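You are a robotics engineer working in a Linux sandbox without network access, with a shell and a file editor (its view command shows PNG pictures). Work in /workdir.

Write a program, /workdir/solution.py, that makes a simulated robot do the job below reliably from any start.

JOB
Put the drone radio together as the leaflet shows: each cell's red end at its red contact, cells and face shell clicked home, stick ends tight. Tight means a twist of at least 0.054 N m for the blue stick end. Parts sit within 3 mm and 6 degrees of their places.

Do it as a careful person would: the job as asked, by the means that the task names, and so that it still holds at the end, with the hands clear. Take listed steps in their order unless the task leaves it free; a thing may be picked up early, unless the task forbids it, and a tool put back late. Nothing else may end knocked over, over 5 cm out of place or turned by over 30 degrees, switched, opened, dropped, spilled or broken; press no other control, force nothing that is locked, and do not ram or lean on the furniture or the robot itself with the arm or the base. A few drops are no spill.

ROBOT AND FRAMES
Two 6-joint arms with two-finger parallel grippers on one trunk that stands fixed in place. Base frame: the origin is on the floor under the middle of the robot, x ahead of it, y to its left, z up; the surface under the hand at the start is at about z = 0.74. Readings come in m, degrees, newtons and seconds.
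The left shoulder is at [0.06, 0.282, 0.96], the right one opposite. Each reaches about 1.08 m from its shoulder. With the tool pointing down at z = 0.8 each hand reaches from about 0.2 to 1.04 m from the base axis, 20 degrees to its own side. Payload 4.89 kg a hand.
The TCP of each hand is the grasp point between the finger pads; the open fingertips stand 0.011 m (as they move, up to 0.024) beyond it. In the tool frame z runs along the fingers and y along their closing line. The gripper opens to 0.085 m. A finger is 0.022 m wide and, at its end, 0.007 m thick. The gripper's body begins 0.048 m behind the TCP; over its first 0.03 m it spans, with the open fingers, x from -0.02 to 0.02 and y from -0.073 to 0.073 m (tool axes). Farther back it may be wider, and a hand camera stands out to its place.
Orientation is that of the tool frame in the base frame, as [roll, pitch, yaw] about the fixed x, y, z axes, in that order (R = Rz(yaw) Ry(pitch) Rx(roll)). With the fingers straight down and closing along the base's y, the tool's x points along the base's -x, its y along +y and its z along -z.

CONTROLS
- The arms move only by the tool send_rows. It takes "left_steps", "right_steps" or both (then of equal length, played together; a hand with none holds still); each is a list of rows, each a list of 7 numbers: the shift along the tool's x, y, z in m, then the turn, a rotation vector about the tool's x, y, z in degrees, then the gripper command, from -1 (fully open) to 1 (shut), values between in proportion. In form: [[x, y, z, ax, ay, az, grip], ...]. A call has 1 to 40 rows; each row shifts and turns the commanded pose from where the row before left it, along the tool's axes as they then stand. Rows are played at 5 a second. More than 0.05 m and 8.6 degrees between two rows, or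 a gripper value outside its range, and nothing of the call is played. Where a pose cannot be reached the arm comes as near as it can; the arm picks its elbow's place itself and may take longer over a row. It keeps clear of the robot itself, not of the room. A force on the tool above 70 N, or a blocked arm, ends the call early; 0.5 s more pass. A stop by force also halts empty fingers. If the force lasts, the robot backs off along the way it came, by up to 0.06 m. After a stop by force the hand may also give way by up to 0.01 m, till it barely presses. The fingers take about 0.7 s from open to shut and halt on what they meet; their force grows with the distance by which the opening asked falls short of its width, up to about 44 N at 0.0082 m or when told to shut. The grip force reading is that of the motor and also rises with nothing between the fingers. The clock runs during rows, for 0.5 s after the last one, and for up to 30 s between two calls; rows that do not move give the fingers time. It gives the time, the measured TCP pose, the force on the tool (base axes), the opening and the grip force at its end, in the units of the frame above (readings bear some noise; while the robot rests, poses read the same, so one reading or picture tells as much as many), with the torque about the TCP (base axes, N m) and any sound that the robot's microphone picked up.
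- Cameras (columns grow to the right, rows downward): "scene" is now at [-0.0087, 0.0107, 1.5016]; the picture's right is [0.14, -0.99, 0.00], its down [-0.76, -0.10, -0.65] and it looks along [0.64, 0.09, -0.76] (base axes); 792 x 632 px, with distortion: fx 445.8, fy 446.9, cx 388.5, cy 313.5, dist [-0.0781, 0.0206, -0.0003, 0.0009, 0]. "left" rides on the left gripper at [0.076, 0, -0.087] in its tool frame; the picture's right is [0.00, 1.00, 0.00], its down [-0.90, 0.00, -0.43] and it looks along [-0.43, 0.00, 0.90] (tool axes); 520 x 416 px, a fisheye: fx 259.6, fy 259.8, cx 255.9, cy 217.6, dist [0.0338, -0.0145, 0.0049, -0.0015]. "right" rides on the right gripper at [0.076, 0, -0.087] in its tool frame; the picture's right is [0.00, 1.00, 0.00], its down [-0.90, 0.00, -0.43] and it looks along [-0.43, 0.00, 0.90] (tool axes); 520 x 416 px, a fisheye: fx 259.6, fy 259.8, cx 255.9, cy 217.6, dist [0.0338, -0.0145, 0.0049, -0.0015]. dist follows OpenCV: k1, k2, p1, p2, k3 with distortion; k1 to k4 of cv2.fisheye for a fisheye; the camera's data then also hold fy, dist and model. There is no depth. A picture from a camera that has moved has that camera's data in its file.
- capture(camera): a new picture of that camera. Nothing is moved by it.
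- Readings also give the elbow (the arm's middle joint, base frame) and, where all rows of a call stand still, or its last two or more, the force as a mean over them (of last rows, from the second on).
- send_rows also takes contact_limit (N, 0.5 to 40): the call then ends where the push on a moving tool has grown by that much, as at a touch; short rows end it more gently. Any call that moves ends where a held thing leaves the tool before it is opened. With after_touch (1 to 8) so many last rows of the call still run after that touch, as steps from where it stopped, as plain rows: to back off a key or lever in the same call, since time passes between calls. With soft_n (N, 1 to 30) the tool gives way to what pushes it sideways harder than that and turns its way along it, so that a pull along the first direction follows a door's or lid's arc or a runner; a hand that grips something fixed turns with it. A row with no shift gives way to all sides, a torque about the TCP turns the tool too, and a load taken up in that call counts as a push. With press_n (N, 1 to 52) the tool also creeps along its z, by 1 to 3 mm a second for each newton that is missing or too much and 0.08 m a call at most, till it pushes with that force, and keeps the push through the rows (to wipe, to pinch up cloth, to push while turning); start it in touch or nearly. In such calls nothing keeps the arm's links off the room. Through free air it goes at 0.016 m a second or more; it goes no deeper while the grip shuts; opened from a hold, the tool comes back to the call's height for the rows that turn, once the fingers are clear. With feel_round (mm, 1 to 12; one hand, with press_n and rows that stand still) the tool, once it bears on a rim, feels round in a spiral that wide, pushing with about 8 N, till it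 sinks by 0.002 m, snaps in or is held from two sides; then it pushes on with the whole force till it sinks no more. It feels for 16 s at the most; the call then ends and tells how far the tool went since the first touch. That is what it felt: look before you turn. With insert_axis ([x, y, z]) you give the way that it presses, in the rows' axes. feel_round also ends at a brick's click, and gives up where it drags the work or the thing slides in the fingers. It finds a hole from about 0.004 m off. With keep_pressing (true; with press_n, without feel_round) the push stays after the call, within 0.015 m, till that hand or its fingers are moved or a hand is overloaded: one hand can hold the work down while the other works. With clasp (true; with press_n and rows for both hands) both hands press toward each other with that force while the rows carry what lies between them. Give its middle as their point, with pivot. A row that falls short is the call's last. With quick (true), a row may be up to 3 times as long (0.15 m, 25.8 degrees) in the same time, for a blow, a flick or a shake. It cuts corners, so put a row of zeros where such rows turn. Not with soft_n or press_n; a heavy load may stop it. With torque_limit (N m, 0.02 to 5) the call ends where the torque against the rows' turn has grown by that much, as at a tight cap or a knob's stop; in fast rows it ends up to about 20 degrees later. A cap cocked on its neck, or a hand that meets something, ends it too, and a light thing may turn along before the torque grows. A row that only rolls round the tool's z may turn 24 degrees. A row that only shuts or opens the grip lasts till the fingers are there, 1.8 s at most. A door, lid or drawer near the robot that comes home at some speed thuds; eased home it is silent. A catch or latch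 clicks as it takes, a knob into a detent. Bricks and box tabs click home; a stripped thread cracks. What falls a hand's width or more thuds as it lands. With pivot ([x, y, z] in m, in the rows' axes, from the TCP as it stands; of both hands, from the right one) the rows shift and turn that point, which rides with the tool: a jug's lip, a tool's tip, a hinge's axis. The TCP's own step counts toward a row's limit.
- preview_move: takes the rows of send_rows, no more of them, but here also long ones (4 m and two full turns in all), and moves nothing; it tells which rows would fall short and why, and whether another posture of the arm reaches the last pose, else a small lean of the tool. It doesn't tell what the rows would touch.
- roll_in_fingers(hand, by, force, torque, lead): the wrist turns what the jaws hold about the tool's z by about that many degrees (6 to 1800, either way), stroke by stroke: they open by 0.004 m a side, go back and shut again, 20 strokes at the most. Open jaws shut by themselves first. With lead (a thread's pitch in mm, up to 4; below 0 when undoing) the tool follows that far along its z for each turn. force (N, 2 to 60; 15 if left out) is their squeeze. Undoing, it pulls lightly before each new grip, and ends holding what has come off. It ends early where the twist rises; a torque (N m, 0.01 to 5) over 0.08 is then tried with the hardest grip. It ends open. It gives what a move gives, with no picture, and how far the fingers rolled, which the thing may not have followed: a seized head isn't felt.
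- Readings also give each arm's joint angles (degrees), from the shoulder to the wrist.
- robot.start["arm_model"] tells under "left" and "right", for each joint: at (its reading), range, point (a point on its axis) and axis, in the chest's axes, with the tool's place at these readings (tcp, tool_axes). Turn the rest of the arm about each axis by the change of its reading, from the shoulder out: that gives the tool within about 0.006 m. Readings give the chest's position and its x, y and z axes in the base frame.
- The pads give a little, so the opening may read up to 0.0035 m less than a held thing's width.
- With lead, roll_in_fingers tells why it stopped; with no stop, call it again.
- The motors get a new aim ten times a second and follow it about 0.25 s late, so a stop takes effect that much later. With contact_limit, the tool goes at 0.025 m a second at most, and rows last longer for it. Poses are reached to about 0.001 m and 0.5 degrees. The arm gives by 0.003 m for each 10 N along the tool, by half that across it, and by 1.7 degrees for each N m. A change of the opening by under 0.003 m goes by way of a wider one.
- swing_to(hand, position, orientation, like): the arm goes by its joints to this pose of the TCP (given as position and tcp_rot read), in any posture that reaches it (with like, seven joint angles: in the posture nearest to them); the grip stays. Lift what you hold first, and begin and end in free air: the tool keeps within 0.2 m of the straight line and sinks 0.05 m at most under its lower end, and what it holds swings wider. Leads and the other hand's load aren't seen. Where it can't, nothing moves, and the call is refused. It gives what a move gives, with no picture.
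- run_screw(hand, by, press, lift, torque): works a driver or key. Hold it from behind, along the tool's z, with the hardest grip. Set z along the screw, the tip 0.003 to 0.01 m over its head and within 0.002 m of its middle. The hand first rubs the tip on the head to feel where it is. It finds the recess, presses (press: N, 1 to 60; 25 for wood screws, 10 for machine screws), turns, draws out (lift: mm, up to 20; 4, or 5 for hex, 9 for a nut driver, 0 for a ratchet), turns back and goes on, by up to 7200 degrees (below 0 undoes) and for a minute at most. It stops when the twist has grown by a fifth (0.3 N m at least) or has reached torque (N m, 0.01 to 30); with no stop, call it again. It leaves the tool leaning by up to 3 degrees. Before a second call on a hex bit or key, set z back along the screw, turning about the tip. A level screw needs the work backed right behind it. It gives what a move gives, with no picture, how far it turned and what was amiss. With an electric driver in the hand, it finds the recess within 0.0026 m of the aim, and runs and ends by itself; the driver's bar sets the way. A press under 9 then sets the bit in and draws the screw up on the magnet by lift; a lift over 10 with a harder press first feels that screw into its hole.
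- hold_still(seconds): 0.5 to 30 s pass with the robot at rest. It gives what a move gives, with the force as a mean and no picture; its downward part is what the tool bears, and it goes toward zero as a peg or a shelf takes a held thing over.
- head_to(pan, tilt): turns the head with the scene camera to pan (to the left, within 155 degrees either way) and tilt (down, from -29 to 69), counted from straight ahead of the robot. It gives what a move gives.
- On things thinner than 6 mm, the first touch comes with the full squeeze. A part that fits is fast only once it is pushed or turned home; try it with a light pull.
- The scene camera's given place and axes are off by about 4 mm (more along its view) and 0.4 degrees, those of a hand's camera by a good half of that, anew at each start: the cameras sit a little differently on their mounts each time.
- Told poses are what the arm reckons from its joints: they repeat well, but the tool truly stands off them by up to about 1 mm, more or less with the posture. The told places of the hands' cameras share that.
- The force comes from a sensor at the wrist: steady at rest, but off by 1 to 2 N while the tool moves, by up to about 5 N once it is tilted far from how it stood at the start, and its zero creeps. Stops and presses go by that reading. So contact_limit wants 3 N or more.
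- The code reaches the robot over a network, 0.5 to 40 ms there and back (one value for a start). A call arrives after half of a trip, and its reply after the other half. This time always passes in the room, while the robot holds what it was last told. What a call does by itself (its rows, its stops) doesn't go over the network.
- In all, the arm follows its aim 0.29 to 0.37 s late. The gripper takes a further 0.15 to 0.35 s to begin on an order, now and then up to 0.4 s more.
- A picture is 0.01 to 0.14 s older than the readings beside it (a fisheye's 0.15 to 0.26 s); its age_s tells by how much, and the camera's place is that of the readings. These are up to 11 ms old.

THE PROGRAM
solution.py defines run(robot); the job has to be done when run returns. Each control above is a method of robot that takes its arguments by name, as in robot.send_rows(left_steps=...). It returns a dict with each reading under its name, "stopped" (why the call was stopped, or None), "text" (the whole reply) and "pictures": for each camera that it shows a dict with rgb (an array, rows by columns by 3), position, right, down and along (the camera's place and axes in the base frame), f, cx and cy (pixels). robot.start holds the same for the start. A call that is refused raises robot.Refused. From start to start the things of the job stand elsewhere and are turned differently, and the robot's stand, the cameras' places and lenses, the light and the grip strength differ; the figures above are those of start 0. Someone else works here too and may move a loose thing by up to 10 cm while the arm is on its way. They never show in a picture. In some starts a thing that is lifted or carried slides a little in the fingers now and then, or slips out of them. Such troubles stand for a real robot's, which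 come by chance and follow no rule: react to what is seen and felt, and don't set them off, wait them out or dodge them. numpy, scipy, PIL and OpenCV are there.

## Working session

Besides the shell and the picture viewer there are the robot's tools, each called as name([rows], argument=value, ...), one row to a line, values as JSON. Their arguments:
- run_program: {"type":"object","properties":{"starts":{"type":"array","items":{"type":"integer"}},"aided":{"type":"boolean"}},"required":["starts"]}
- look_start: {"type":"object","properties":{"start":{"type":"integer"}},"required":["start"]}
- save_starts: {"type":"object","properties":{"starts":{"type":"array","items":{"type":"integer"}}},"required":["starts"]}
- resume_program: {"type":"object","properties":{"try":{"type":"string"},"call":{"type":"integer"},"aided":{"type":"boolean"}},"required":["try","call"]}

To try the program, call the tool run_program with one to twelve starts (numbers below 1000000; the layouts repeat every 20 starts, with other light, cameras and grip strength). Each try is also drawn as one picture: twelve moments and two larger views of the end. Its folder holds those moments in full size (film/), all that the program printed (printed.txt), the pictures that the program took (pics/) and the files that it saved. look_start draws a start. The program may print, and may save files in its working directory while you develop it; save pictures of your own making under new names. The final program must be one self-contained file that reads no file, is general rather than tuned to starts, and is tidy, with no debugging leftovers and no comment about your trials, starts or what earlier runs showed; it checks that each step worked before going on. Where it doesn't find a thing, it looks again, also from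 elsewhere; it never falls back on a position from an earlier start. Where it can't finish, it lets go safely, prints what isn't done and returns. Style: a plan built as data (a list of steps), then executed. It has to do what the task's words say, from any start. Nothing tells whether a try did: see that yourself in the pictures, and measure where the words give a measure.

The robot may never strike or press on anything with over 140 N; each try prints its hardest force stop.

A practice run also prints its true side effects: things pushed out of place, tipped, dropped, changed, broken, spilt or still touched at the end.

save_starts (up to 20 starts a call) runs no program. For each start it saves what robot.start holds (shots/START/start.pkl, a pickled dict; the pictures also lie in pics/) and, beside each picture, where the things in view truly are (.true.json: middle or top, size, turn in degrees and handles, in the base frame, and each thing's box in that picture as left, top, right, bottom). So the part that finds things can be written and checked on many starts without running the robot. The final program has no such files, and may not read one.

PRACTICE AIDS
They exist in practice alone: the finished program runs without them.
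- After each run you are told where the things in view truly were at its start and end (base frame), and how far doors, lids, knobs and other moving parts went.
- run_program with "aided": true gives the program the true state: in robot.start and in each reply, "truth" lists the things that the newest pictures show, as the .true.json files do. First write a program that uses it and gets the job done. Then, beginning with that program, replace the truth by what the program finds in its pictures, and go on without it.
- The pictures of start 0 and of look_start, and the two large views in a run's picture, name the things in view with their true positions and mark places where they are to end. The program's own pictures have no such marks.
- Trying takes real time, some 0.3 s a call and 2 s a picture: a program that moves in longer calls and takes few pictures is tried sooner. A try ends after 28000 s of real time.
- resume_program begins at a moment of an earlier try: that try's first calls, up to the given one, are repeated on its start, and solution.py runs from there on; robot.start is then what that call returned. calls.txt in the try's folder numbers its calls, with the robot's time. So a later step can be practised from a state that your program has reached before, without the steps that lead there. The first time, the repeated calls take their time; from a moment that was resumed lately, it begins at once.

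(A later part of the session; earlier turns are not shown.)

```bash
cd /workdir; cat > tab.py <<'E'
import json,glob
for s in range(20):
    T={}
    for c in ['scene','left','right']:
        for t in json.load(open(f'shots/{s}/pics/000_{c}.true.json'))['things']:
            T[(t['name'],tuple(t['centre']))]=t
    print('---',s)
    for k,t in sorted(T.items()):
        if 'plug' in k[0] or 'spacer' in k[0]: continue
        print('  ',t['name'],t['centre'],t['size'],t['yaw'],t['tilt'],t['foot_top_z'],{a:b for a,b in t.items() if a not in('name','centre','size','yaw','tilt','foot_top_z','box')})
E
python3 tab.py
python3 -c "
import pickle
s=pickle.load(open('shots/0/start.pkl','rb'))
for k,v in s.items():
    if k=='pictures':
        print({c:{a:(b if a!='rgb' else b.shape) for a,b in p.items()} for c,p in v.items()})
    else: print(k,v)
"
```

```text
--- 0
   blue stick end [0.664, -0.077, 0.749] [0.014, 0.014, 0.018] -37.0 0 [0.74, 0.758] {}
   blue stick end [0.742, -0.082, 0.749] [0.014, 0.014, 0.018] -132.0 0 [0.74, 0.758] {}
   lithium cell [0.517, 0.072, 0.757] [0.065, 0.018, 0.018] 82.0 3 [0.748, 0.766] {}
   lithium cell [0.596, -0.033, 0.749] [0.065, 0.018, 0.018] -73.0 0 [0.74, 0.758] {}
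   peg block [0.67, -0.135, 0.747] [0.028, 0.08, 0.015] -90.0 0 [0.74, 0.755] {}
   radio back shell [0.662, 0.094, 0.751] [0.17, 0.139, 0.022] -177.0 0 [0.74, 0.762] {}
   radio face shell [0.624, 0.272, 0.757] [0.17, 0.118, 0.034] -5.0 0 [0.74, 0.774] {}
   stick gimbal [0.682, -0.222, 0.762] [0.04, 0.04, 0.045] 78.0 0 [0.74, 0.785] {}
   stick gimbal [0.704, -0.019, 0.762] [0.04, 0.04, 0.045] -87.0 0 [0.74, 0.785] {}
--- 1
   blue stick end [0.689, -0.105, 0.749] [0.014, 0.014, 0.018] 179.0 0 [0.74, 0.758] {}
   blue stick end [0.735, 0.158, 0.749] [0.014, 0.014, 0.018] -25.0 0 [0.74, 0.758] {}
   lithium cell [0.419, 0.191, 0.749] [0.065, 0.018, 0.018] 88.0 0 [0.74, 0.758] {}
   lithium cell [0.435, 0.073, 0.751] [0.065, 0.018, 0.018] -170.0 12 [0.738, 0.764] {}
   peg block [0.62, -0.085, 0.747] [0.028, 0.08, 0.015] -90.0 0 [0.74, 0.755] {}
   radio back shell [0.617, 0.103, 0.751] [0.17, 0.139, 0.022] -93.0 0 [0.74, 0.762] {}
   radio face shell [0.59, 0.363, 0.757] [0.17, 0.118, 0.034] 148.0 0 [0.74, 0.774] {}
   stick gimbal [0.452, -0.012, 0.762] [0.04, 0.04, 0.045] 36.0 0 [0.74, 0.785] {}
   stick gimbal [0.58, -0.025, 0.762] [0.04, 0.04, 0.045] 177.0 0 [0.74, 0.785] {}
--- 2
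   blue stick end [0.607, -0.213, 0.749] [0.014, 0.014, 0.018] 62.0 0 [0.74, 0.758] {}
   blue stick end [0.782, -0.135, 0.749] [0.014, 0.014, 0.018] 36.0 0 [0.74, 0.758] {}
   cell rest [0.475, 0.178, 0.749] [0.18, 0.028, 0.017] -71.0 0 [0.74, 0.757] {}
   lithium cell [0.478, -0.013, 0.749] [0.065, 0.018, 0.018] 87.0 0 [0.74, 0.758] {}
   lithium cell [0.495, 0.239, 0.751] [0.065, 0.018, 0.018] 177.0 103 [0.738, 0.764] {}
   peg block [0.62, -0.085, 0.747] [0.028, 0.08, 0.015] -90.0 0 [0.74, 0.755] {}
   radio back shell [0.668, 0.098, 0.751] [0.17, 0.139, 0.022] -104.0 0 [0.74, 0.762] {}
   radio face shell [0.631, 0.301, 0.757] [0.17, 0.118, 0.034] -2.0 0 [0.74, 0.774] {}
   radio leaflet [0.893, 0.153, 0.873] [0.42, 0.193, 0.265] -96.0 0 [0.74, 1.005] {}
   stick gimbal [0.517, -0.168, 0.762] [0.04, 0.04, 0.045] 140.0 0 [0.74, 0.785] {}
   stick gimbal [0.54, -0.022, 0.762] [0.04, 0.04, 0.045] 74.0 0 [0.74, 0.785] {}
--- 3
   blue stick end [0.669, -0.137, 0.749] [0.014, 0.014, 0.018] 3.0 0 [0.74, 0.758] {}
   blue stick end [0.735, -0.121, 0.749] [0.014, 0.014, 0.018] -105.0 0 [0.74, 0.758] {}
   cell rest [0.536, 0.019, 0.749] [0.18, 0.028, 0.017] -86.0 0 [0.74, 0.757] {}
   lithium cell [0.509, -0.026, 0.751] [0.065, 0.018, 0.018] -14.0 11 [0.738, 0.765] {}
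   lithium cell [0.53, 0.243, 0.749] [0.065, 0.018, 0.018] 16.0 0 [0.74, 0.758] {}
   peg block [0.67, -0.185, 0.747] [0.028, 0.08, 0.015] -90.0 0 [0.74, 0.755] {}
   radio back shell [0.701, 0.036, 0.751] [0.17, 0.139, 0.022] -65.0 0 [0.74, 0.762] {}
   radio face shell [0.717, 0.283, 0.757] [0.17, 0.118, 0.034] -73.0 0 [0.74, 0.774] {}
   stick gimbal [0.557, -0.155, 0.762] [0.04, 0.04, 0.045] -48.0 0 [0.74, 0.785] {}
   stick gimbal [0.863, -0.214, 0.762] [0.04, 0.04, 0.045] 35.0 0 [0.74, 0.785] {}
   wiring chart [0.99, -0.55, 0.923] [0.42, 0.143, 0.367] -90.0 0 [0.74, 1.107] {}
--- 4
   blue stick end [0.537, -0.071, 0.749] [0.014, 0.014, 0.018] -32.0 0 [0.74, 0.758] {}
   blue stick end [0.707, -0.01, 0.749] [0.014, 0.014, 0.018] -124.0 0 [0.74, 0.758] {}
   cell rest [0.563, 0.171, 0.749] [0.18, 0.028, 0.017] -108.0 0 [0.74, 0.757] {}
   lithium cell [0.512, 0.125, 0.751] [0.065, 0.018, 0.018] -7.0 12 [0.738, 0.764] {}
   lithium cell [0.522, 0.398, 0.749] [0.065, 0.018, 0.018] -94.0 0 [0.74, 0.758] {}
   peg block [0.67, -0.035, 0.747] [0.028, 0.08, 0.015] -90.0 0 [0.74, 0.755] {}
   radio back shell [0.723, 0.15, 0.751] [0.17, 0.139, 0.022] -67.0 0 [0.74, 0.762] {}
   radio face shell [0.667, 0.379, 0.757] [0.17, 0.118, 0.034] -118.0 0 [0.74, 0.774] {}
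   stick gimbal [0.588, 0.033, 0.762] [0.04, 0.04, 0.045] -93.0 0 [0.74, 0.785] {}
   stick gimbal [0.726, -0.14, 0.762] [0.04, 0.04, 0.045] 170.0 0 [0.74, 0.785] {}
   wiring chart [0.99, -0.4, 0.923] [0.42, 0.143, 0.367] -90.0 0 [0.74, 1.107] {}
--- 5
   blue stick end [0.589, -0.154, 0.759] [0.014, 0.014, 0.018] 63.0 0 [0.75, 0.768] {}
   blue stick end [0.674, -0.125, 0.749] [0.014, 0.014, 0.018] 30.0 0 [0.74, 0.758] {}
   cell rest [0.435, 0.08, 0.749] [0.18, 0.028, 0.017] -90.0 0 [0.74, 0.757] {}
   lithium cell [0.412, 0.26, 0.749] [0.065, 0.018, 0.018] 176.0 0 [0.74, 0.758] {}
   lithium cell [0.466, -0.059, 0.749] [0.065, 0.018, 0.018] -57.0 0 [0.74, 0.758] {}
   peg block [0.554, -0.148, 0.747] [0.028, 0.08, 0.015] -83.0 0 [0.74, 0.755] {}
   radio back shell [0.624, 0.055, 0.751] [0.17, 0.139, 0.022] -117.0 0 [0.74, 0.762] {}
   radio face shell [0.578, 0.359, 0.757] [0.17, 0.118, 0.034] 101.0 0 [0.74, 0.774] {}
   radio leaflet [0.865, 0.072, 0.873] [0.42, 0.193, 0.265] -85.0 0 [0.74, 1.005] {}
   stick gimbal [0.476, -0.161, 0.762] [0.04, 0.04, 0.045] 177.0 0 [0.74, 0.785] {}
   stick gimbal [0.694, -0.179, 0.762] [0.04, 0.04, 0.045] -12.0 0 [0.74, 0.785] {}
   wiring chart [0.89, -0.5, 0.923] [0.42, 0.143, 0.367] -90.0 0 [0.74, 1.107] {}
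--- 6
   blue stick end [0.617, -0.136, 0.749] [0.014, 0.014, 0.018] -79.0 0 [0.74, 0.758] {}
   blue stick end [0.647, -0.058, 0.749] [0.014, 0.014, 0.018] -101.0 0 [0.74, 0.758] {}
   cell rest [0.547, 0.044, 0.749] [0.18, 0.028, 0.017] -90.0 0 [0.74, 0.757] {}
   lithium cell [0.548, -0.008, 0.757] [0.065, 0.018, 0.018] -90.0 3 [0.748, 0.766] {}
   lithium cell [0.561, 0.2, 0.749] [0.065, 0.018, 0.018] -48.0 0 [0.74, 0.758] {}
   peg block [0.72, -0.135, 0.747] [0.028, 0.08, 0.015] -90.0 0 [0.74, 0.755] {}
   radio back shell [0.729, 0.092, 0.751] [0.17, 0.139, 0.022] 8.0 0 [0.74, 0.762] {}
   radio face shell [0.748, 0.368, 0.757] [0.17, 0.118, 0.034] 76.0 0 [0.74, 0.774] {}
   stick gimbal [0.547, -0.089, 0.762] [0.04, 0.04, 0.045] -13.0 0 [0.74, 0.785] {}
   stick gimbal [0.759, -0.032, 0.762] [0.04, 0.04, 0.045] -179.0 0 [0.74, 0.785] {}
--- 7
   blue stick end [0.537, 0.051, 0.749] [0.014, 0.014, 0.018] -145.0 0 [0.74, 0.758] {}
   blue stick end [0.538, -0.045, 0.749] [0.014, 0.014, 0.018] 34.0 0 [0.74, 0.758] {}
   lithium cell [0.414, 0.066, 0.751] [0.065, 0.018, 0.018] -177.0 101 [0.738, 0.764] {}
   lithium cell [0.423, 0.291, 0.749] [0.065, 0.018, 0.018] -89.0 0 [0.74, 0.758] {}
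   peg block [0.57, -0.085, 0.747] [0.028, 0.08, 0.015] -90.0 0 [0.74, 0.755] {}
   radio back shell [0.579, 0.168, 0.751] [0.17, 0.139, 0.022] -94.0 0 [0.74, 0.762] {}
   radio face shell [0.599, 0.419, 0.757] [0.17, 0.118, 0.034] 79.0 0 [0.74, 0.774] {}
   red antenna [0.688, 0.609, 0.777] [0.016, 0.016, 0.058] -90.0 0 [0.748, 0.806] {}
   stick gimbal [0.42, -0.157, 0.762] [0.04, 0.04, 0.045] 13.0 0 [0.74, 0.785] {}
   stick gimbal [0.425, -0.01, 0.762] [0.04, 0.04, 0.045] -31.0 0 [0.74, 0.785] {}
--- 8
   blue stick end [0.584, -0.088, 0.749] [0.014, 0.014, 0.018] 169.0 0 [0.74, 0.758] {}
   blue stick end [0.641, -0.055, 0.749] [0.014, 0.014, 0.018] -178.0 0 [0.74, 0.758] {}
   cell rest [0.439, 0.036, 0.749] [0.18, 0.028, 0.017] -108.0 0 [0.74, 0.757] {}
   lithium cell [0.455, 0.085, 0.757] [0.065, 0.018, 0.018] 72.0 3 [0.748, 0.766] {}
   lithium cell [0.46, -0.038, 0.749] [0.065, 0.018, 0.018] 79.0 134 [0.736, 0.762] {}
   peg block [0.57, -0.135, 0.747] [0.028, 0.08, 0.015] -90.0 0 [0.74, 0.755] {}
   radio back shell [0.612, 0.104, 0.751] [0.17, 0.139, 0.022] -85.0 0 [0.74, 0.762] {}
   radio face shell [0.542, 0.372, 0.757] [0.17, 0.118, 0.034] -122.0 0 [0.74, 0.774] {}
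   radio leaflet [0.843, 0.081, 0.873] [0.42, 0.193, 0.265] -101.0 0 [0.74, 1.005] {}
   stick gimbal [0.506, -0.195, 0.762] [0.04, 0.04, 0.045] -74.0 0 [0.74, 0.785] {}
   stick gimbal [0.612, -0.203, 0.762] [0.04, 0.04, 0.045] -30.0 0 [0.74, 0.785] {}
   wiring chart [0.89, -0.5, 0.923] [0.42, 0.143, 0.367] -90.0 0 [0.74, 1.107] {}
--- 9
   blue stick end [0.629, 0.005, 0.749] [0.014, 0.014, 0.018] 174.0 0 [0.74, 0.758] {}
   blue stick end [0.668, -0.076, 0.749] [0.014, 0.014, 0.018] 21.0 0 [0.74, 0.758] {}
   cell rest [0.485, 0.18, 0.749] [0.18, 0.028, 0.017] -90.0 0 [0.74, 0.757] {}
   lithium cell [0.449, 0.224, 0.751] [0.065, 0.018, 0.018] 41.0 9 [0.739, 0.763] {}
   lithium cell [0.467, -0.001, 0.749] [0.065, 0.018, 0.018] -151.0 0 [0.74, 0.758] {}
   peg block [0.62, -0.035, 0.747] [0.028, 0.08, 0.015] -90.0 0 [0.74, 0.755] {}
   radio back shell [0.617, 0.132, 0.751] [0.17, 0.139, 0.022] -101.0 0 [0.74, 0.762] {}
   radio face shell [0.601, 0.395, 0.757] [0.17, 0.118, 0.034] 123.0 0 [0.74, 0.774] {}
   radio leaflet [0.907, 0.104, 0.873] [0.42, 0.193, 0.265] -90.0 0 [0.74, 1.005] {}
   stick gimbal [0.623, -0.135, 0.762] [0.04, 0.04, 0.045] -160.0 0 [0.74, 0.785] {}
   stick gimbal [0.721, -0.018, 0.762] [0.04, 0.04, 0.045] 99.0 0 [0.74, 0.785] {}
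   wiring chart [0.94, -0.4, 0.923] [0.42, 0.143, 0.367] -90.0 0 [0.74, 1.107] {}
--- 10
   blue stick end [0.51, -0.124, 0.749] [0.014, 0.014, 0.018] 41.0 0 [0.74, 0.758] {}
   blue stick end [0.664, -0.239, 0.749] [0.014, 0.014, 0.018] 149.0 0 [0.74, 0.758] {}
   lithium cell [0.441, -0.007, 0.749] [0.065, 0.018, 0.018] -75.0 0 [0.74, 0.758] {}
   lithium cell [0.543, 0.073, 0.752] [0.065, 0.018, 0.018] 18.0 10 [0.739, 0.765] {}
   peg block [0.62, -0.135, 0.747] [0.028, 0.08, 0.015] -90.0 0 [0.74, 0.755] {}
   radio back shell [0.667, 0.069, 0.751] [0.17, 0.139, 0.022] -90.0 0 [0.74, 0.762] {}
   radio face shell [0.532, 0.278, 0.757] [0.17, 0.118, 0.034] -151.0 0 [0.74, 0.774] {}
   red antenna [0.738, 0.559, 0.777] [0.016, 0.016, 0.058] -90.0 0 [0.748, 0.806] {}
   stick gimbal [0.429, 0.095, 0.762] [0.04, 0.04, 0.045] -23.0 0 [0.74, 0.785] {}
   stick gimbal [0.676, -0.079, 0.762] [0.04, 0.04, 0.045] -18.0 0 [0.74, 0.785] {}
--- 11
   blue stick end [0.723, -0.007, 0.749] [0.014, 0.014, 0.018] -154.0 0 [0.74, 0.758] {}
   blue stick end [0.792, -0.027, 0.749] [0.014, 0.014, 0.018] -88.0 0 [0.74, 0.758] {}
   cell rest [0.535, 0.13, 0.749] [0.18, 0.028, 0.017] -90.0 0 [0.74, 0.757] {}
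   lithium cell [0.536, 0.292, 0.749] [0.065, 0.018, 0.018] -71.0 0 [0.74, 0.758] {}
   lithium cell [0.583, 0.181, 0.749] [0.065, 0.018, 0.018] 86.0 0 [0.74, 0.758] {}
   peg block [0.67, -0.085, 0.747] [0.028, 0.08, 0.015] -90.0 0 [0.74, 0.755] {}
   radio back shell [0.722, 0.121, 0.751] [0.17, 0.139, 0.022] 8.0 0 [0.74, 0.762] {}
   radio face shell [0.71, 0.364, 0.757] [0.17, 0.118, 0.034] 115.0 0 [0.74, 0.774] {}
   radio leaflet [0.951, 0.11, 0.873] [0.42, 0.193, 0.265] -84.0 0 [0.74, 1.005] {}
   stick gimbal [0.57, -0.138, 0.762] [0.04, 0.04, 0.045] -85.0 0 [0.74, 0.785] {}
   stick gimbal [0.694, -0.16, 0.762] [0.04, 0.04, 0.045] -153.0 0 [0.74, 0.785] {}
--- 12
   blue stick end [0.587, -0.046, 0.749] [0.014, 0.014, 0.018] 122.0 0 [0.74, 0.758] {}
   blue stick end [0.729, -0.011, 0.749] [0.014, 0.014, 0.018] -78.0 0 [0.74, 0.758] {}
   cell rest [0.539, 0.167, 0.749] [0.18, 0.028, 0.017] -89.0 0 [0.74, 0.757] {}
   lithium cell [0.541, 0.115, 0.757] [0.065, 0.018, 0.018] -89.0 3 [0.748, 0.766] {}
   lithium cell [0.553, 0.364, 0.749] [0.065, 0.018, 0.018] -139.0 0 [0.74, 0.758] {}
   peg block [0.67, -0.035, 0.747] [0.028, 0.08, 0.015] -90.0 0 [0.74, 0.755] {}
   radio back shell [0.688, 0.125, 0.751] [0.17, 0.139, 0.022] 72.0 0 [0.74, 0.762] {}
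   radio face shell [0.707, 0.434, 0.757] [0.17, 0.118, 0.034] 42.0 0 [0.74, 0.774] {}
   radio leaflet [0.955, 0.207, 0.873] [0.42, 0.193, 0.265] -83.0 0 [0.74, 1.005] {}
   stick gimbal [0.519, -0.011, 0.762] [0.04, 0.04, 0.045] 122.0 0 [0.74, 0.785] {}
   stick gimbal [0.771, -0.072, 0.762] [0.04, 0.04, 0.045] -138.0 0 [0.74, 0.785] {}
--- 13
   blue stick end [0.623, -0.122, 0.749] [0.014, 0.014, 0.018] -74.0 0 [0.74, 0.758] {}
   blue stick end [0.779, 0.029, 0.749] [0.014, 0.014, 0.018] -69.0 0 [0.74, 0.758] {}
   cell rest [0.533, 0.182, 0.749] [0.18, 0.028, 0.017] -86.0 0 [0.74, 0.757] {}
   lithium cell [0.502, 0.202, 0.751] [0.065, 0.018, 0.018] -14.0 11 [0.738, 0.765] {}
   lithium cell [0.519, 0.063, 0.749] [0.065, 0.018, 0.018] 178.0 0 [0.74, 0.758] {}
   peg block [0.67, -0.035, 0.747] [0.028, 0.08, 0.015] -90.0 0 [0.74, 0.755] {}
   radio back shell [0.67, 0.183, 0.751] [0.17, 0.139, 0.022] -80.0 0 [0.74, 0.762] {}
   radio face shell [0.652, 0.36, 0.757] [0.17, 0.118, 0.034] -3.0 0 [0.74, 0.774] {}
   radio leaflet [0.946, 0.217, 0.873] [0.42, 0.193, 0.265] -101.0 0 [0.74, 1.005] {}
   stick gimbal [0.51, -0.017, 0.762] [0.04, 0.04, 0.045] 2.0 0 [0.74, 0.785] {}
   stick gimbal [0.667, 0.025, 0.762] [0.04, 0.04, 0.045] 47.0 0 [0.74, 0.785] {}
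--- 14
   blue stick end [0.462, -0.054, 0.749] [0.014, 0.014, 0.018] -144.0 0 [0.74, 0.758] {}
   blue stick end [0.658, -0.014, 0.749] [0.014, 0.014, 0.018] 164.0 0 [0.74, 0.758] {}
   lithium cell [0.367, 0.102, 0.749] [0.065, 0.018, 0.018] 77.0 0 [0.74, 0.758] {}
   lithium cell [0.468, 0.242, 0.752] [0.065, 0.018, 0.018] 161.0 11 [0.738, 0.765] {}
   peg block [0.57, -0.035, 0.747] [0.028, 0.08, 0.015] -90.0 0 [0.74, 0.755] {}
   radio back shell [0.589, 0.148, 0.751] [0.17, 0.139, 0.022] -90.0 0 [0.74, 0.762] {}
   radio face shell [0.597, 0.356, 0.757] [0.17, 0.118, 0.034] -96.0 0 [0.74, 0.774] {}
   radio leaflet [0.784, 0.164, 0.873] [0.42, 0.193, 0.265] -89.0 0 [0.74, 1.005] {}
   stick gimbal [0.433, 0.018, 0.762] [0.04, 0.04, 0.045] -57.0 0 [0.74, 0.785] {}
   stick gimbal [0.474, 0.359, 0.762] [0.04, 0.04, 0.045] -109.0 0 [0.74, 0.785] {}
--- 15
   blue stick end [0.537, -0.125, 0.749] [0.014, 0.014, 0.018] -45.0 0 [0.74, 0.758] {}
   blue stick end [0.642, -0.081, 0.759] [0.014, 0.014, 0.018] -37.0 0 [0.75, 0.768] {}
   cell rest [0.45, 0.08, 0.749] [0.18, 0.028, 0.017] -88.0 0 [0.74, 0.757] {}
   lithium cell [0.385, -0.011, 0.749] [0.065, 0.018, 0.018] -132.0 0 [0.74, 0.758] {}
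   lithium cell [0.417, 0.111, 0.751] [0.065, 0.018, 0.018] -137.0 9 [0.739, 0.764] {}
   peg block [0.663, -0.097, 0.747] [0.028, 0.08, 0.015] -104.0 0 [0.74, 0.755] {}
   radio back shell [0.578, 0.048, 0.751] [0.17, 0.139, 0.022] -96.0 0 [0.74, 0.762] {}
   radio face shell [0.547, 0.318, 0.757] [0.17, 0.118, 0.034] -59.0 0 [0.74, 0.774] {}
   radio leaflet [0.828, 0.138, 0.873] [0.42, 0.193, 0.265] -93.0 0 [0.74, 1.005] {}
   stick gimbal [0.451, -0.117, 0.762] [0.04, 0.04, 0.045] -179.0 0 [0.74, 0.785] {}
   stick gimbal [0.472, -0.193, 0.762] [0.04, 0.04, 0.045] -151.0 0 [0.74, 0.785] {}
   wiring chart [0.89, -0.5, 0.923] [0.42, 0.143, 0.367] -90.0 0 [0.74, 1.107] {}
--- 16
   blue stick end [0.689, -0.181, 0.749] [0.014, 0.014, 0.018] 162.0 0 [0.74, 0.758] {}
   blue stick end [0.727, -0.048, 0.749] [0.014, 0.014, 0.018] -63.0 0 [0.74, 0.758] {}
   cell rest [0.482, 0.11, 0.749] [0.18, 0.028, 0.017] -91.0 0 [0.74, 0.757] {}
   lithium cell [0.464, 0.16, 0.752] [0.065, 0.018, 0.018] -180.0 13 [0.738, 0.767] {}
   lithium cell [0.55, -0.003, 0.749] [0.065, 0.018, 0.018] -73.0 0 [0.74, 0.758] {}
   peg block [0.62, -0.085, 0.747] [0.028, 0.08, 0.015] -90.0 0 [0.74, 0.755] {}
   radio back shell [0.674, 0.152, 0.751] [0.17, 0.139, 0.022] 104.0 0 [0.74, 0.762] {}
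   radio face shell [0.642, 0.399, 0.757] [0.17, 0.118, 0.034] -65.0 0 [0.74, 0.774] {}
   radio leaflet [0.894, 0.182, 0.873] [0.42, 0.193, 0.265] -89.0 0 [0.74, 1.005] {}
   stick gimbal [0.464, -0.047, 0.762] [0.04, 0.04, 0.045] -87.0 0 [0.74, 0.785] {}
   stick gimbal [0.65, -0.004, 0.762] [0.04, 0.04, 0.045] -152.0 0 [0.74, 0.785] {}
--- 17
   blue stick end [0.607, -0.006, 0.749] [0.014, 0.014, 0.018] 125.0 0 [0.74, 0.758] {}
   blue stick end [0.703, -0.018, 0.749] [0.014, 0.014, 0.018] 143.0 0 [0.74, 0.758] {}
   brass thumb nut [0.638, 0.609, 0.753] [0.016, 0.016, 0.011] -90.0 0 [0.748, 0.759] {}
   lithium cell [0.46, 0.281, 0.749] [0.065, 0.018, 0.018] -129.0 0 [0.74, 0.758] {}
   lithium cell [0.472, 0.059, 0.757] [0.065, 0.018, 0.018] -85.0 3 [0.748, 0.766] {}
   peg board [0.638, 0.585, 0.747] [0.084, 0.24, 0.014] -90.0 0 [0.74, 0.754] {}
   radio back shell [0.63, 0.142, 0.751] [0.17, 0.139, 0.022] -135.0 0 [0.74, 0.762] {}
   radio face shell [0.615, 0.34, 0.757] [0.17, 0.118, 0.034] 4.0 0 [0.74, 0.774] {}
   red antenna [0.738, 0.609, 0.777] [0.016, 0.016, 0.058] -90.0 0 [0.748, 0.806] {}
   stick gimbal [0.526, -0.14, 0.762] [0.04, 0.04, 0.045] 113.0 0 [0.74, 0.785] {}
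   stick gimbal [0.746, -0.109, 0.762] [0.04, 0.04, 0.045] 50.0 0 [0.74, 0.785] {}
--- 18
   blue stick end [0.665, -0.089, 0.749] [0.014, 0.014, 0.018] -134.0 0 [0.74, 0.758] {}
   blue stick end [0.728, -0.184, 0.749] [0.014, 0.014, 0.018] 19.0 0 [0.74, 0.758] {}
   brass thumb nut [0.638, 0.559, 0.753] [0.016, 0.016, 0.011] -90.0 0 [0.748, 0.759] {}
   cell rest [0.552, 0.051, 0.749] [0.18, 0.028, 0.017] -82.0 0 [0.74, 0.757] {}
   lithium cell [0.578, 0.207, 0.749] [0.065, 0.018, 0.018] 163.0 117 [0.737, 0.761] {}
   lithium cell [0.616, -0.016, 0.749] [0.065, 0.018, 0.018] 109.0 0 [0.74, 0.758] {}
   peg block [0.72, -0.135, 0.747] [0.028, 0.08, 0.015] -90.0 0 [0.74, 0.755] {}
   radio back shell [0.751, 0.069, 0.751] [0.17, 0.139, 0.022] -91.0 0 [0.74, 0.762] {}
   radio face shell [0.684, 0.281, 0.757] [0.17, 0.118, 0.034] -8.0 0 [0.74, 0.774] {}
   stick gimbal [0.597, -0.121, 0.762] [0.04, 0.04, 0.045] -118.0 0 [0.74, 0.785] {}
   stick gimbal [0.828, -0.1, 0.762] [0.04, 0.04, 0.045] 6.0 0 [0.74, 0.785] {}
--- 19
   blue stick end [0.406, -0.097, 0.749] [0.014, 0.014, 0.018] -109.0 0 [0.74, 0.758] {}
   blue stick end [0.709, -0.145, 0.749] [0.014, 0.014, 0.018] -5.0 0 [0.74, 0.758] {}
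   lithium cell [0.449, 0.301, 0.751] [0.065, 0.018, 0.018] 30.0 12 [0.738, 0.764] {}
   lithium cell [0.467, 0.189, 0.757] [0.065, 0.018, 0.018] -64.0 3 [0.748, 0.766] {}
   peg block [0.57, -0.085, 0.747] [0.028, 0.08, 0.015] -90.0 0 [0.74, 0.755] {}
   radio back shell [0.622, 0.12, 0.751] [0.17, 0.139, 0.022] -83.0 0 [0.74, 0.762] {}
   radio face shell [0.599, 0.334, 0.757] [0.17, 0.118, 0.034] -90.0 0 [0.74, 0.774] {}
   radio leaflet [0.83, 0.139, 0.873] [0.42, 0.193, 0.265] -89.0 0 [0.74, 1.005] {}
   stick gimbal [0.426, 0.009, 0.762] [0.04, 0.04, 0.045] -49.0 0 [0.74, 0.785] {}
   stick gimbal [0.54, -0.149, 0.762] [0.04, 0.04, 0.045] 156.0 0 [0.74, 0.785] {}
   wiring chart [0.89, -0.45, 0.923] [0.42, 0.143, 0.367] -90.0 0 [0.74, 1.107] {}
stopped None
text time: 0.0
left_position: [0.6812, 0.2869, 1.0428]
left_tcp_rot: [-180.0, 0.0, -180.0]
left_contact_force: [0.0, 0.0, 0.0]
left_ft_torque: [0.0, 0.0, 0.0]
left_finger_gap: 0.0853
left_grasp_force: 0.0
left_joint angles: [-0.1, 18.8, 0.0, 82.6, 101.4, 90.0, -0.1]
left_elbow: [0.197, 0.4129, 1.3621]
right_position: [0.5713, -0.2579, 1.0765]
right_tcp_rot: [-180.0, 0.0, 180.0]
right_contact_force: [0.0, 0.0, 0.0]
right_ft_torque: [0.0, 0.0, 0.0]
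right_finger_gap: 0.0853
right_grasp_force: 0.1
right_joint angles: [3.1, 4.4, 0.0, 95.1, 99.6, 90.0, 3.1]
right_elbow: [0.0921, -0.411, 1.3841]
chest position: [0.0, -0.0001, 0.9599]
chest axes: [[1.0, 0.0, 0.0], [0.0, 1.0, 0.0], [0.0, 0.0, 1.0]]
head pan, tilt: [7.9, 49.7]
time 0.0
left_position [0.6812, 0.2869, 1.0428]
left_tcp_rot [-180.0, 0.0, -180.0]
left_contact_force [0.0, 0.0, 0.0]
left_ft_torque [0.0, 0.0, 0.0]
left_finger_gap 0.0853
left_grasp_force 0.0
left_joint angles [-0.1, 18.8, 0.0, 82.6, 101.4, 90.0, -0.1]
left_elbow [0.197, 0.4129, 1.3621]
right_position [0.5713, -0.2579, 1.0765]
right_tcp_rot [-180.0, 0.0, 180.0]
right_contact_force [0.0, 0.0, 0.0]
right_ft_torque [0.0, 0.0, 0.0]
right_finger_gap 0.0853
right_grasp_force 0.1
right_joint angles [3.1, 4.4, 0.0, 95.1, 99.6, 90.0, 3.1]
right_elbow [0.0921, -0.411, 1.3841]
chest position [0.0, -0.0001, 0.9599]
chest axes [[1.0, 0.0, 0.0], [0.0, 1.0, 0.0], [0.0, 0.0, 1.0]]
head pan, tilt [7.9, 49.7]
{'scene': {'position': array([-0.0087,  0.0107,  1.5016]), 'right': array([ 0.137 , -0.9906,  0.    ]), 'down': array([-0.7556, -0.1045, -0.6466]), 'along': array([ 0.6405,  0.0886, -0.7628]), 'f': 445.8, 'cx': 388.5, 'cy': 313.5, 'fy': 446.9, 'dist': array([-0.0781,  0.0206, -0.0003,  0.0009,  0.    ]), 'model': 'radial', 'age_s': 0.106, 'rgb': (632, 792, 3)}, 'right': {'position': array([ 0.4959, -0.2583,  1.1636]), 'right': array([-3.0e-04,  1.0e+00,  1.1e-03]), 'down': array([ 9.026e-01, -2.000e-04,  4.305e-01]), 'along': array([ 0.4305,  0.0011, -0.9026]), 'f': 259.6, 'cx': 255.9, 'cy': 217.6, 'fy': 259.8, 'dist': array([ 0.0338, -0.0145,  0.0049, -0.0015]), 'model': 'fisheye', 'age_s': 0.204, 'rgb': (416, 520, 3)}, 'left': {'position': array([0.6058, 0.2871, 1.1301]), 'right': array([2.e-04, 1.e+00, 3.e-04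]), 'down': array([ 9.027e-01, -3.000e-04,  4.303e-01]), 'along': array([ 4.303e-01,  2.000e-04, -9.027e-01]), 'f': 259.6, 'cx': 255.9, 'cy': 217.6, 'fy': 259.8, 'dist': array([ 0.0338, -0.0145,  0.0049, -0.0015]), 'model': 'fisheye', 'age_s': 0.175, 'rgb': (416, 520, 3)}}
arm_model {'left': {'at': [-0.1, 18.78, 0.0, 82.63, 101.39, 89.98, -0.11], 'range': [[-170.0, 170.0], [-95.0, 112.0], [0.0, 0.0], [2.0, 164.0], [-66.0, 273.0], [-170.0, 170.0], [-175.0, 175.0]], 'point': [[0.06, 0.42, 0.0], [0.0602, 0.282, 0.0], [0.0602, 0.282, 0.0], [0.1969, 0.4132, 0.4024], [0.5811, 0.4139, 0.3248], [0.5813, 0.2869, 0.3248], [0.6813, 0.287, 0.2248]], 'axis': [[0.0, 0.0, -1.0], [-0.0018, 1.0, 0.0], [0.0, 0.0, 0.0], [-0.0018, 1.0, 0.0], [0.0018, -1.0, 0.0], [1.0, 0.0018, -0.0004], [0.0004, 0.0004, 1.0]], 'slides': [False, False, False, False, False, False, False], 'tcp': [0.6812, 0.287, 0.0827], 'tool_axes': [[-1.0, 0.0001, 0.0004], [0.0001, 1.0, -0.0004], [-0.0004, -0.0004, -1.0]]}, 'right': {'at': [3.13, 4.44, 0.0, 95.14, 99.57, 90.0, 3.11], 'range': [[-170.0, 170.0], [-95.0, 112.0], [0.0, 0.0], [2.0, 164.0], [-66.0, 273.0], [-170.0, 170.0], [-175.0, 175.0]], 'point': [[0.06, -0.42, 0.0], [0.0525, -0.2822, 0.0], [0.0525, -0.2822, 0.0], [0.0925, -0.4112, 0.4237], [0.4784, -0.3901, 0.3585], [0.4715, -0.2633, 0.3585], [0.5713, -0.2578, 0.2585]], 'axis': [[0.0, 0.0, 1.0], [-0.0546, 0.9985, 0.0], [0.0, 0.0, 0.0], [-0.0546, 0.9985, 0.0], [0.0546, -0.9985, 0.0], [-0.9985, -0.0546, 0.0002], [-0.0002, 0.0, -1.0]], 'slides': [False, False, False, False, False, False, False], 'tcp': [0.5713, -0.2579, 0.1164], 'tool_axes': [[-1.0, -0.0004, 0.0002], [-0.0004, 1.0, 0.0], [-0.0002, 0.0, -1.0]]}}
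```

```bash
cd /workdir; mkdir -p v; python3 -c "
from PIL import Image
im=Image.open('shots/0/pics/000_scene.png').crop((260,110,600,390)).resize((1360,1120),Image.LANCZOS); im.save('v/a.png')
"
```

```text
(no output)
```

View /workdir/v/a.png

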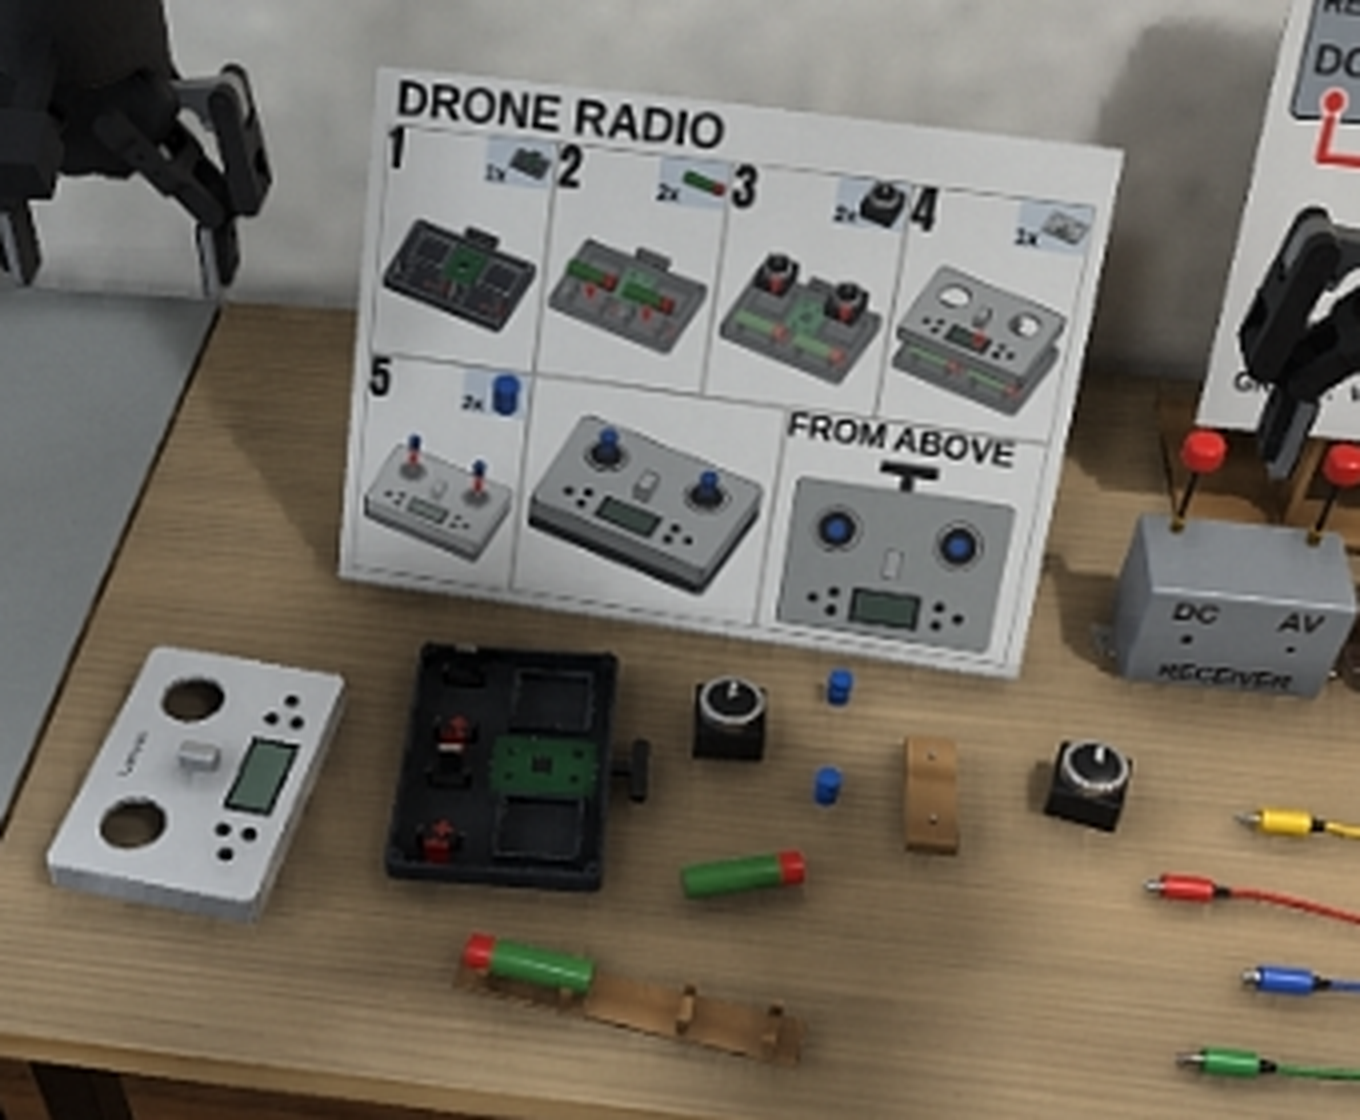

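```bash
cd /workdir; python3 -c "
from PIL import Image,ImageDraw
for g in range(4):
  M=Image.new('RGB',(1600,1500))
  for i in range(5):
    s=g*5+i
    im=Image.open(f'shots/{s}/pics/000_scene.png').crop((200,150,600,420)).resize((800,540),Image.LANCZOS)
    ImageDraw.Draw(im).text((5,5),str(s),fill='yellow')
    M.paste(im.crop((0,20,800,520)),((i%2)*800,(i//2)*500))
  M.save(f'v/m{g}.png')
"
```

```text
(no output)
```

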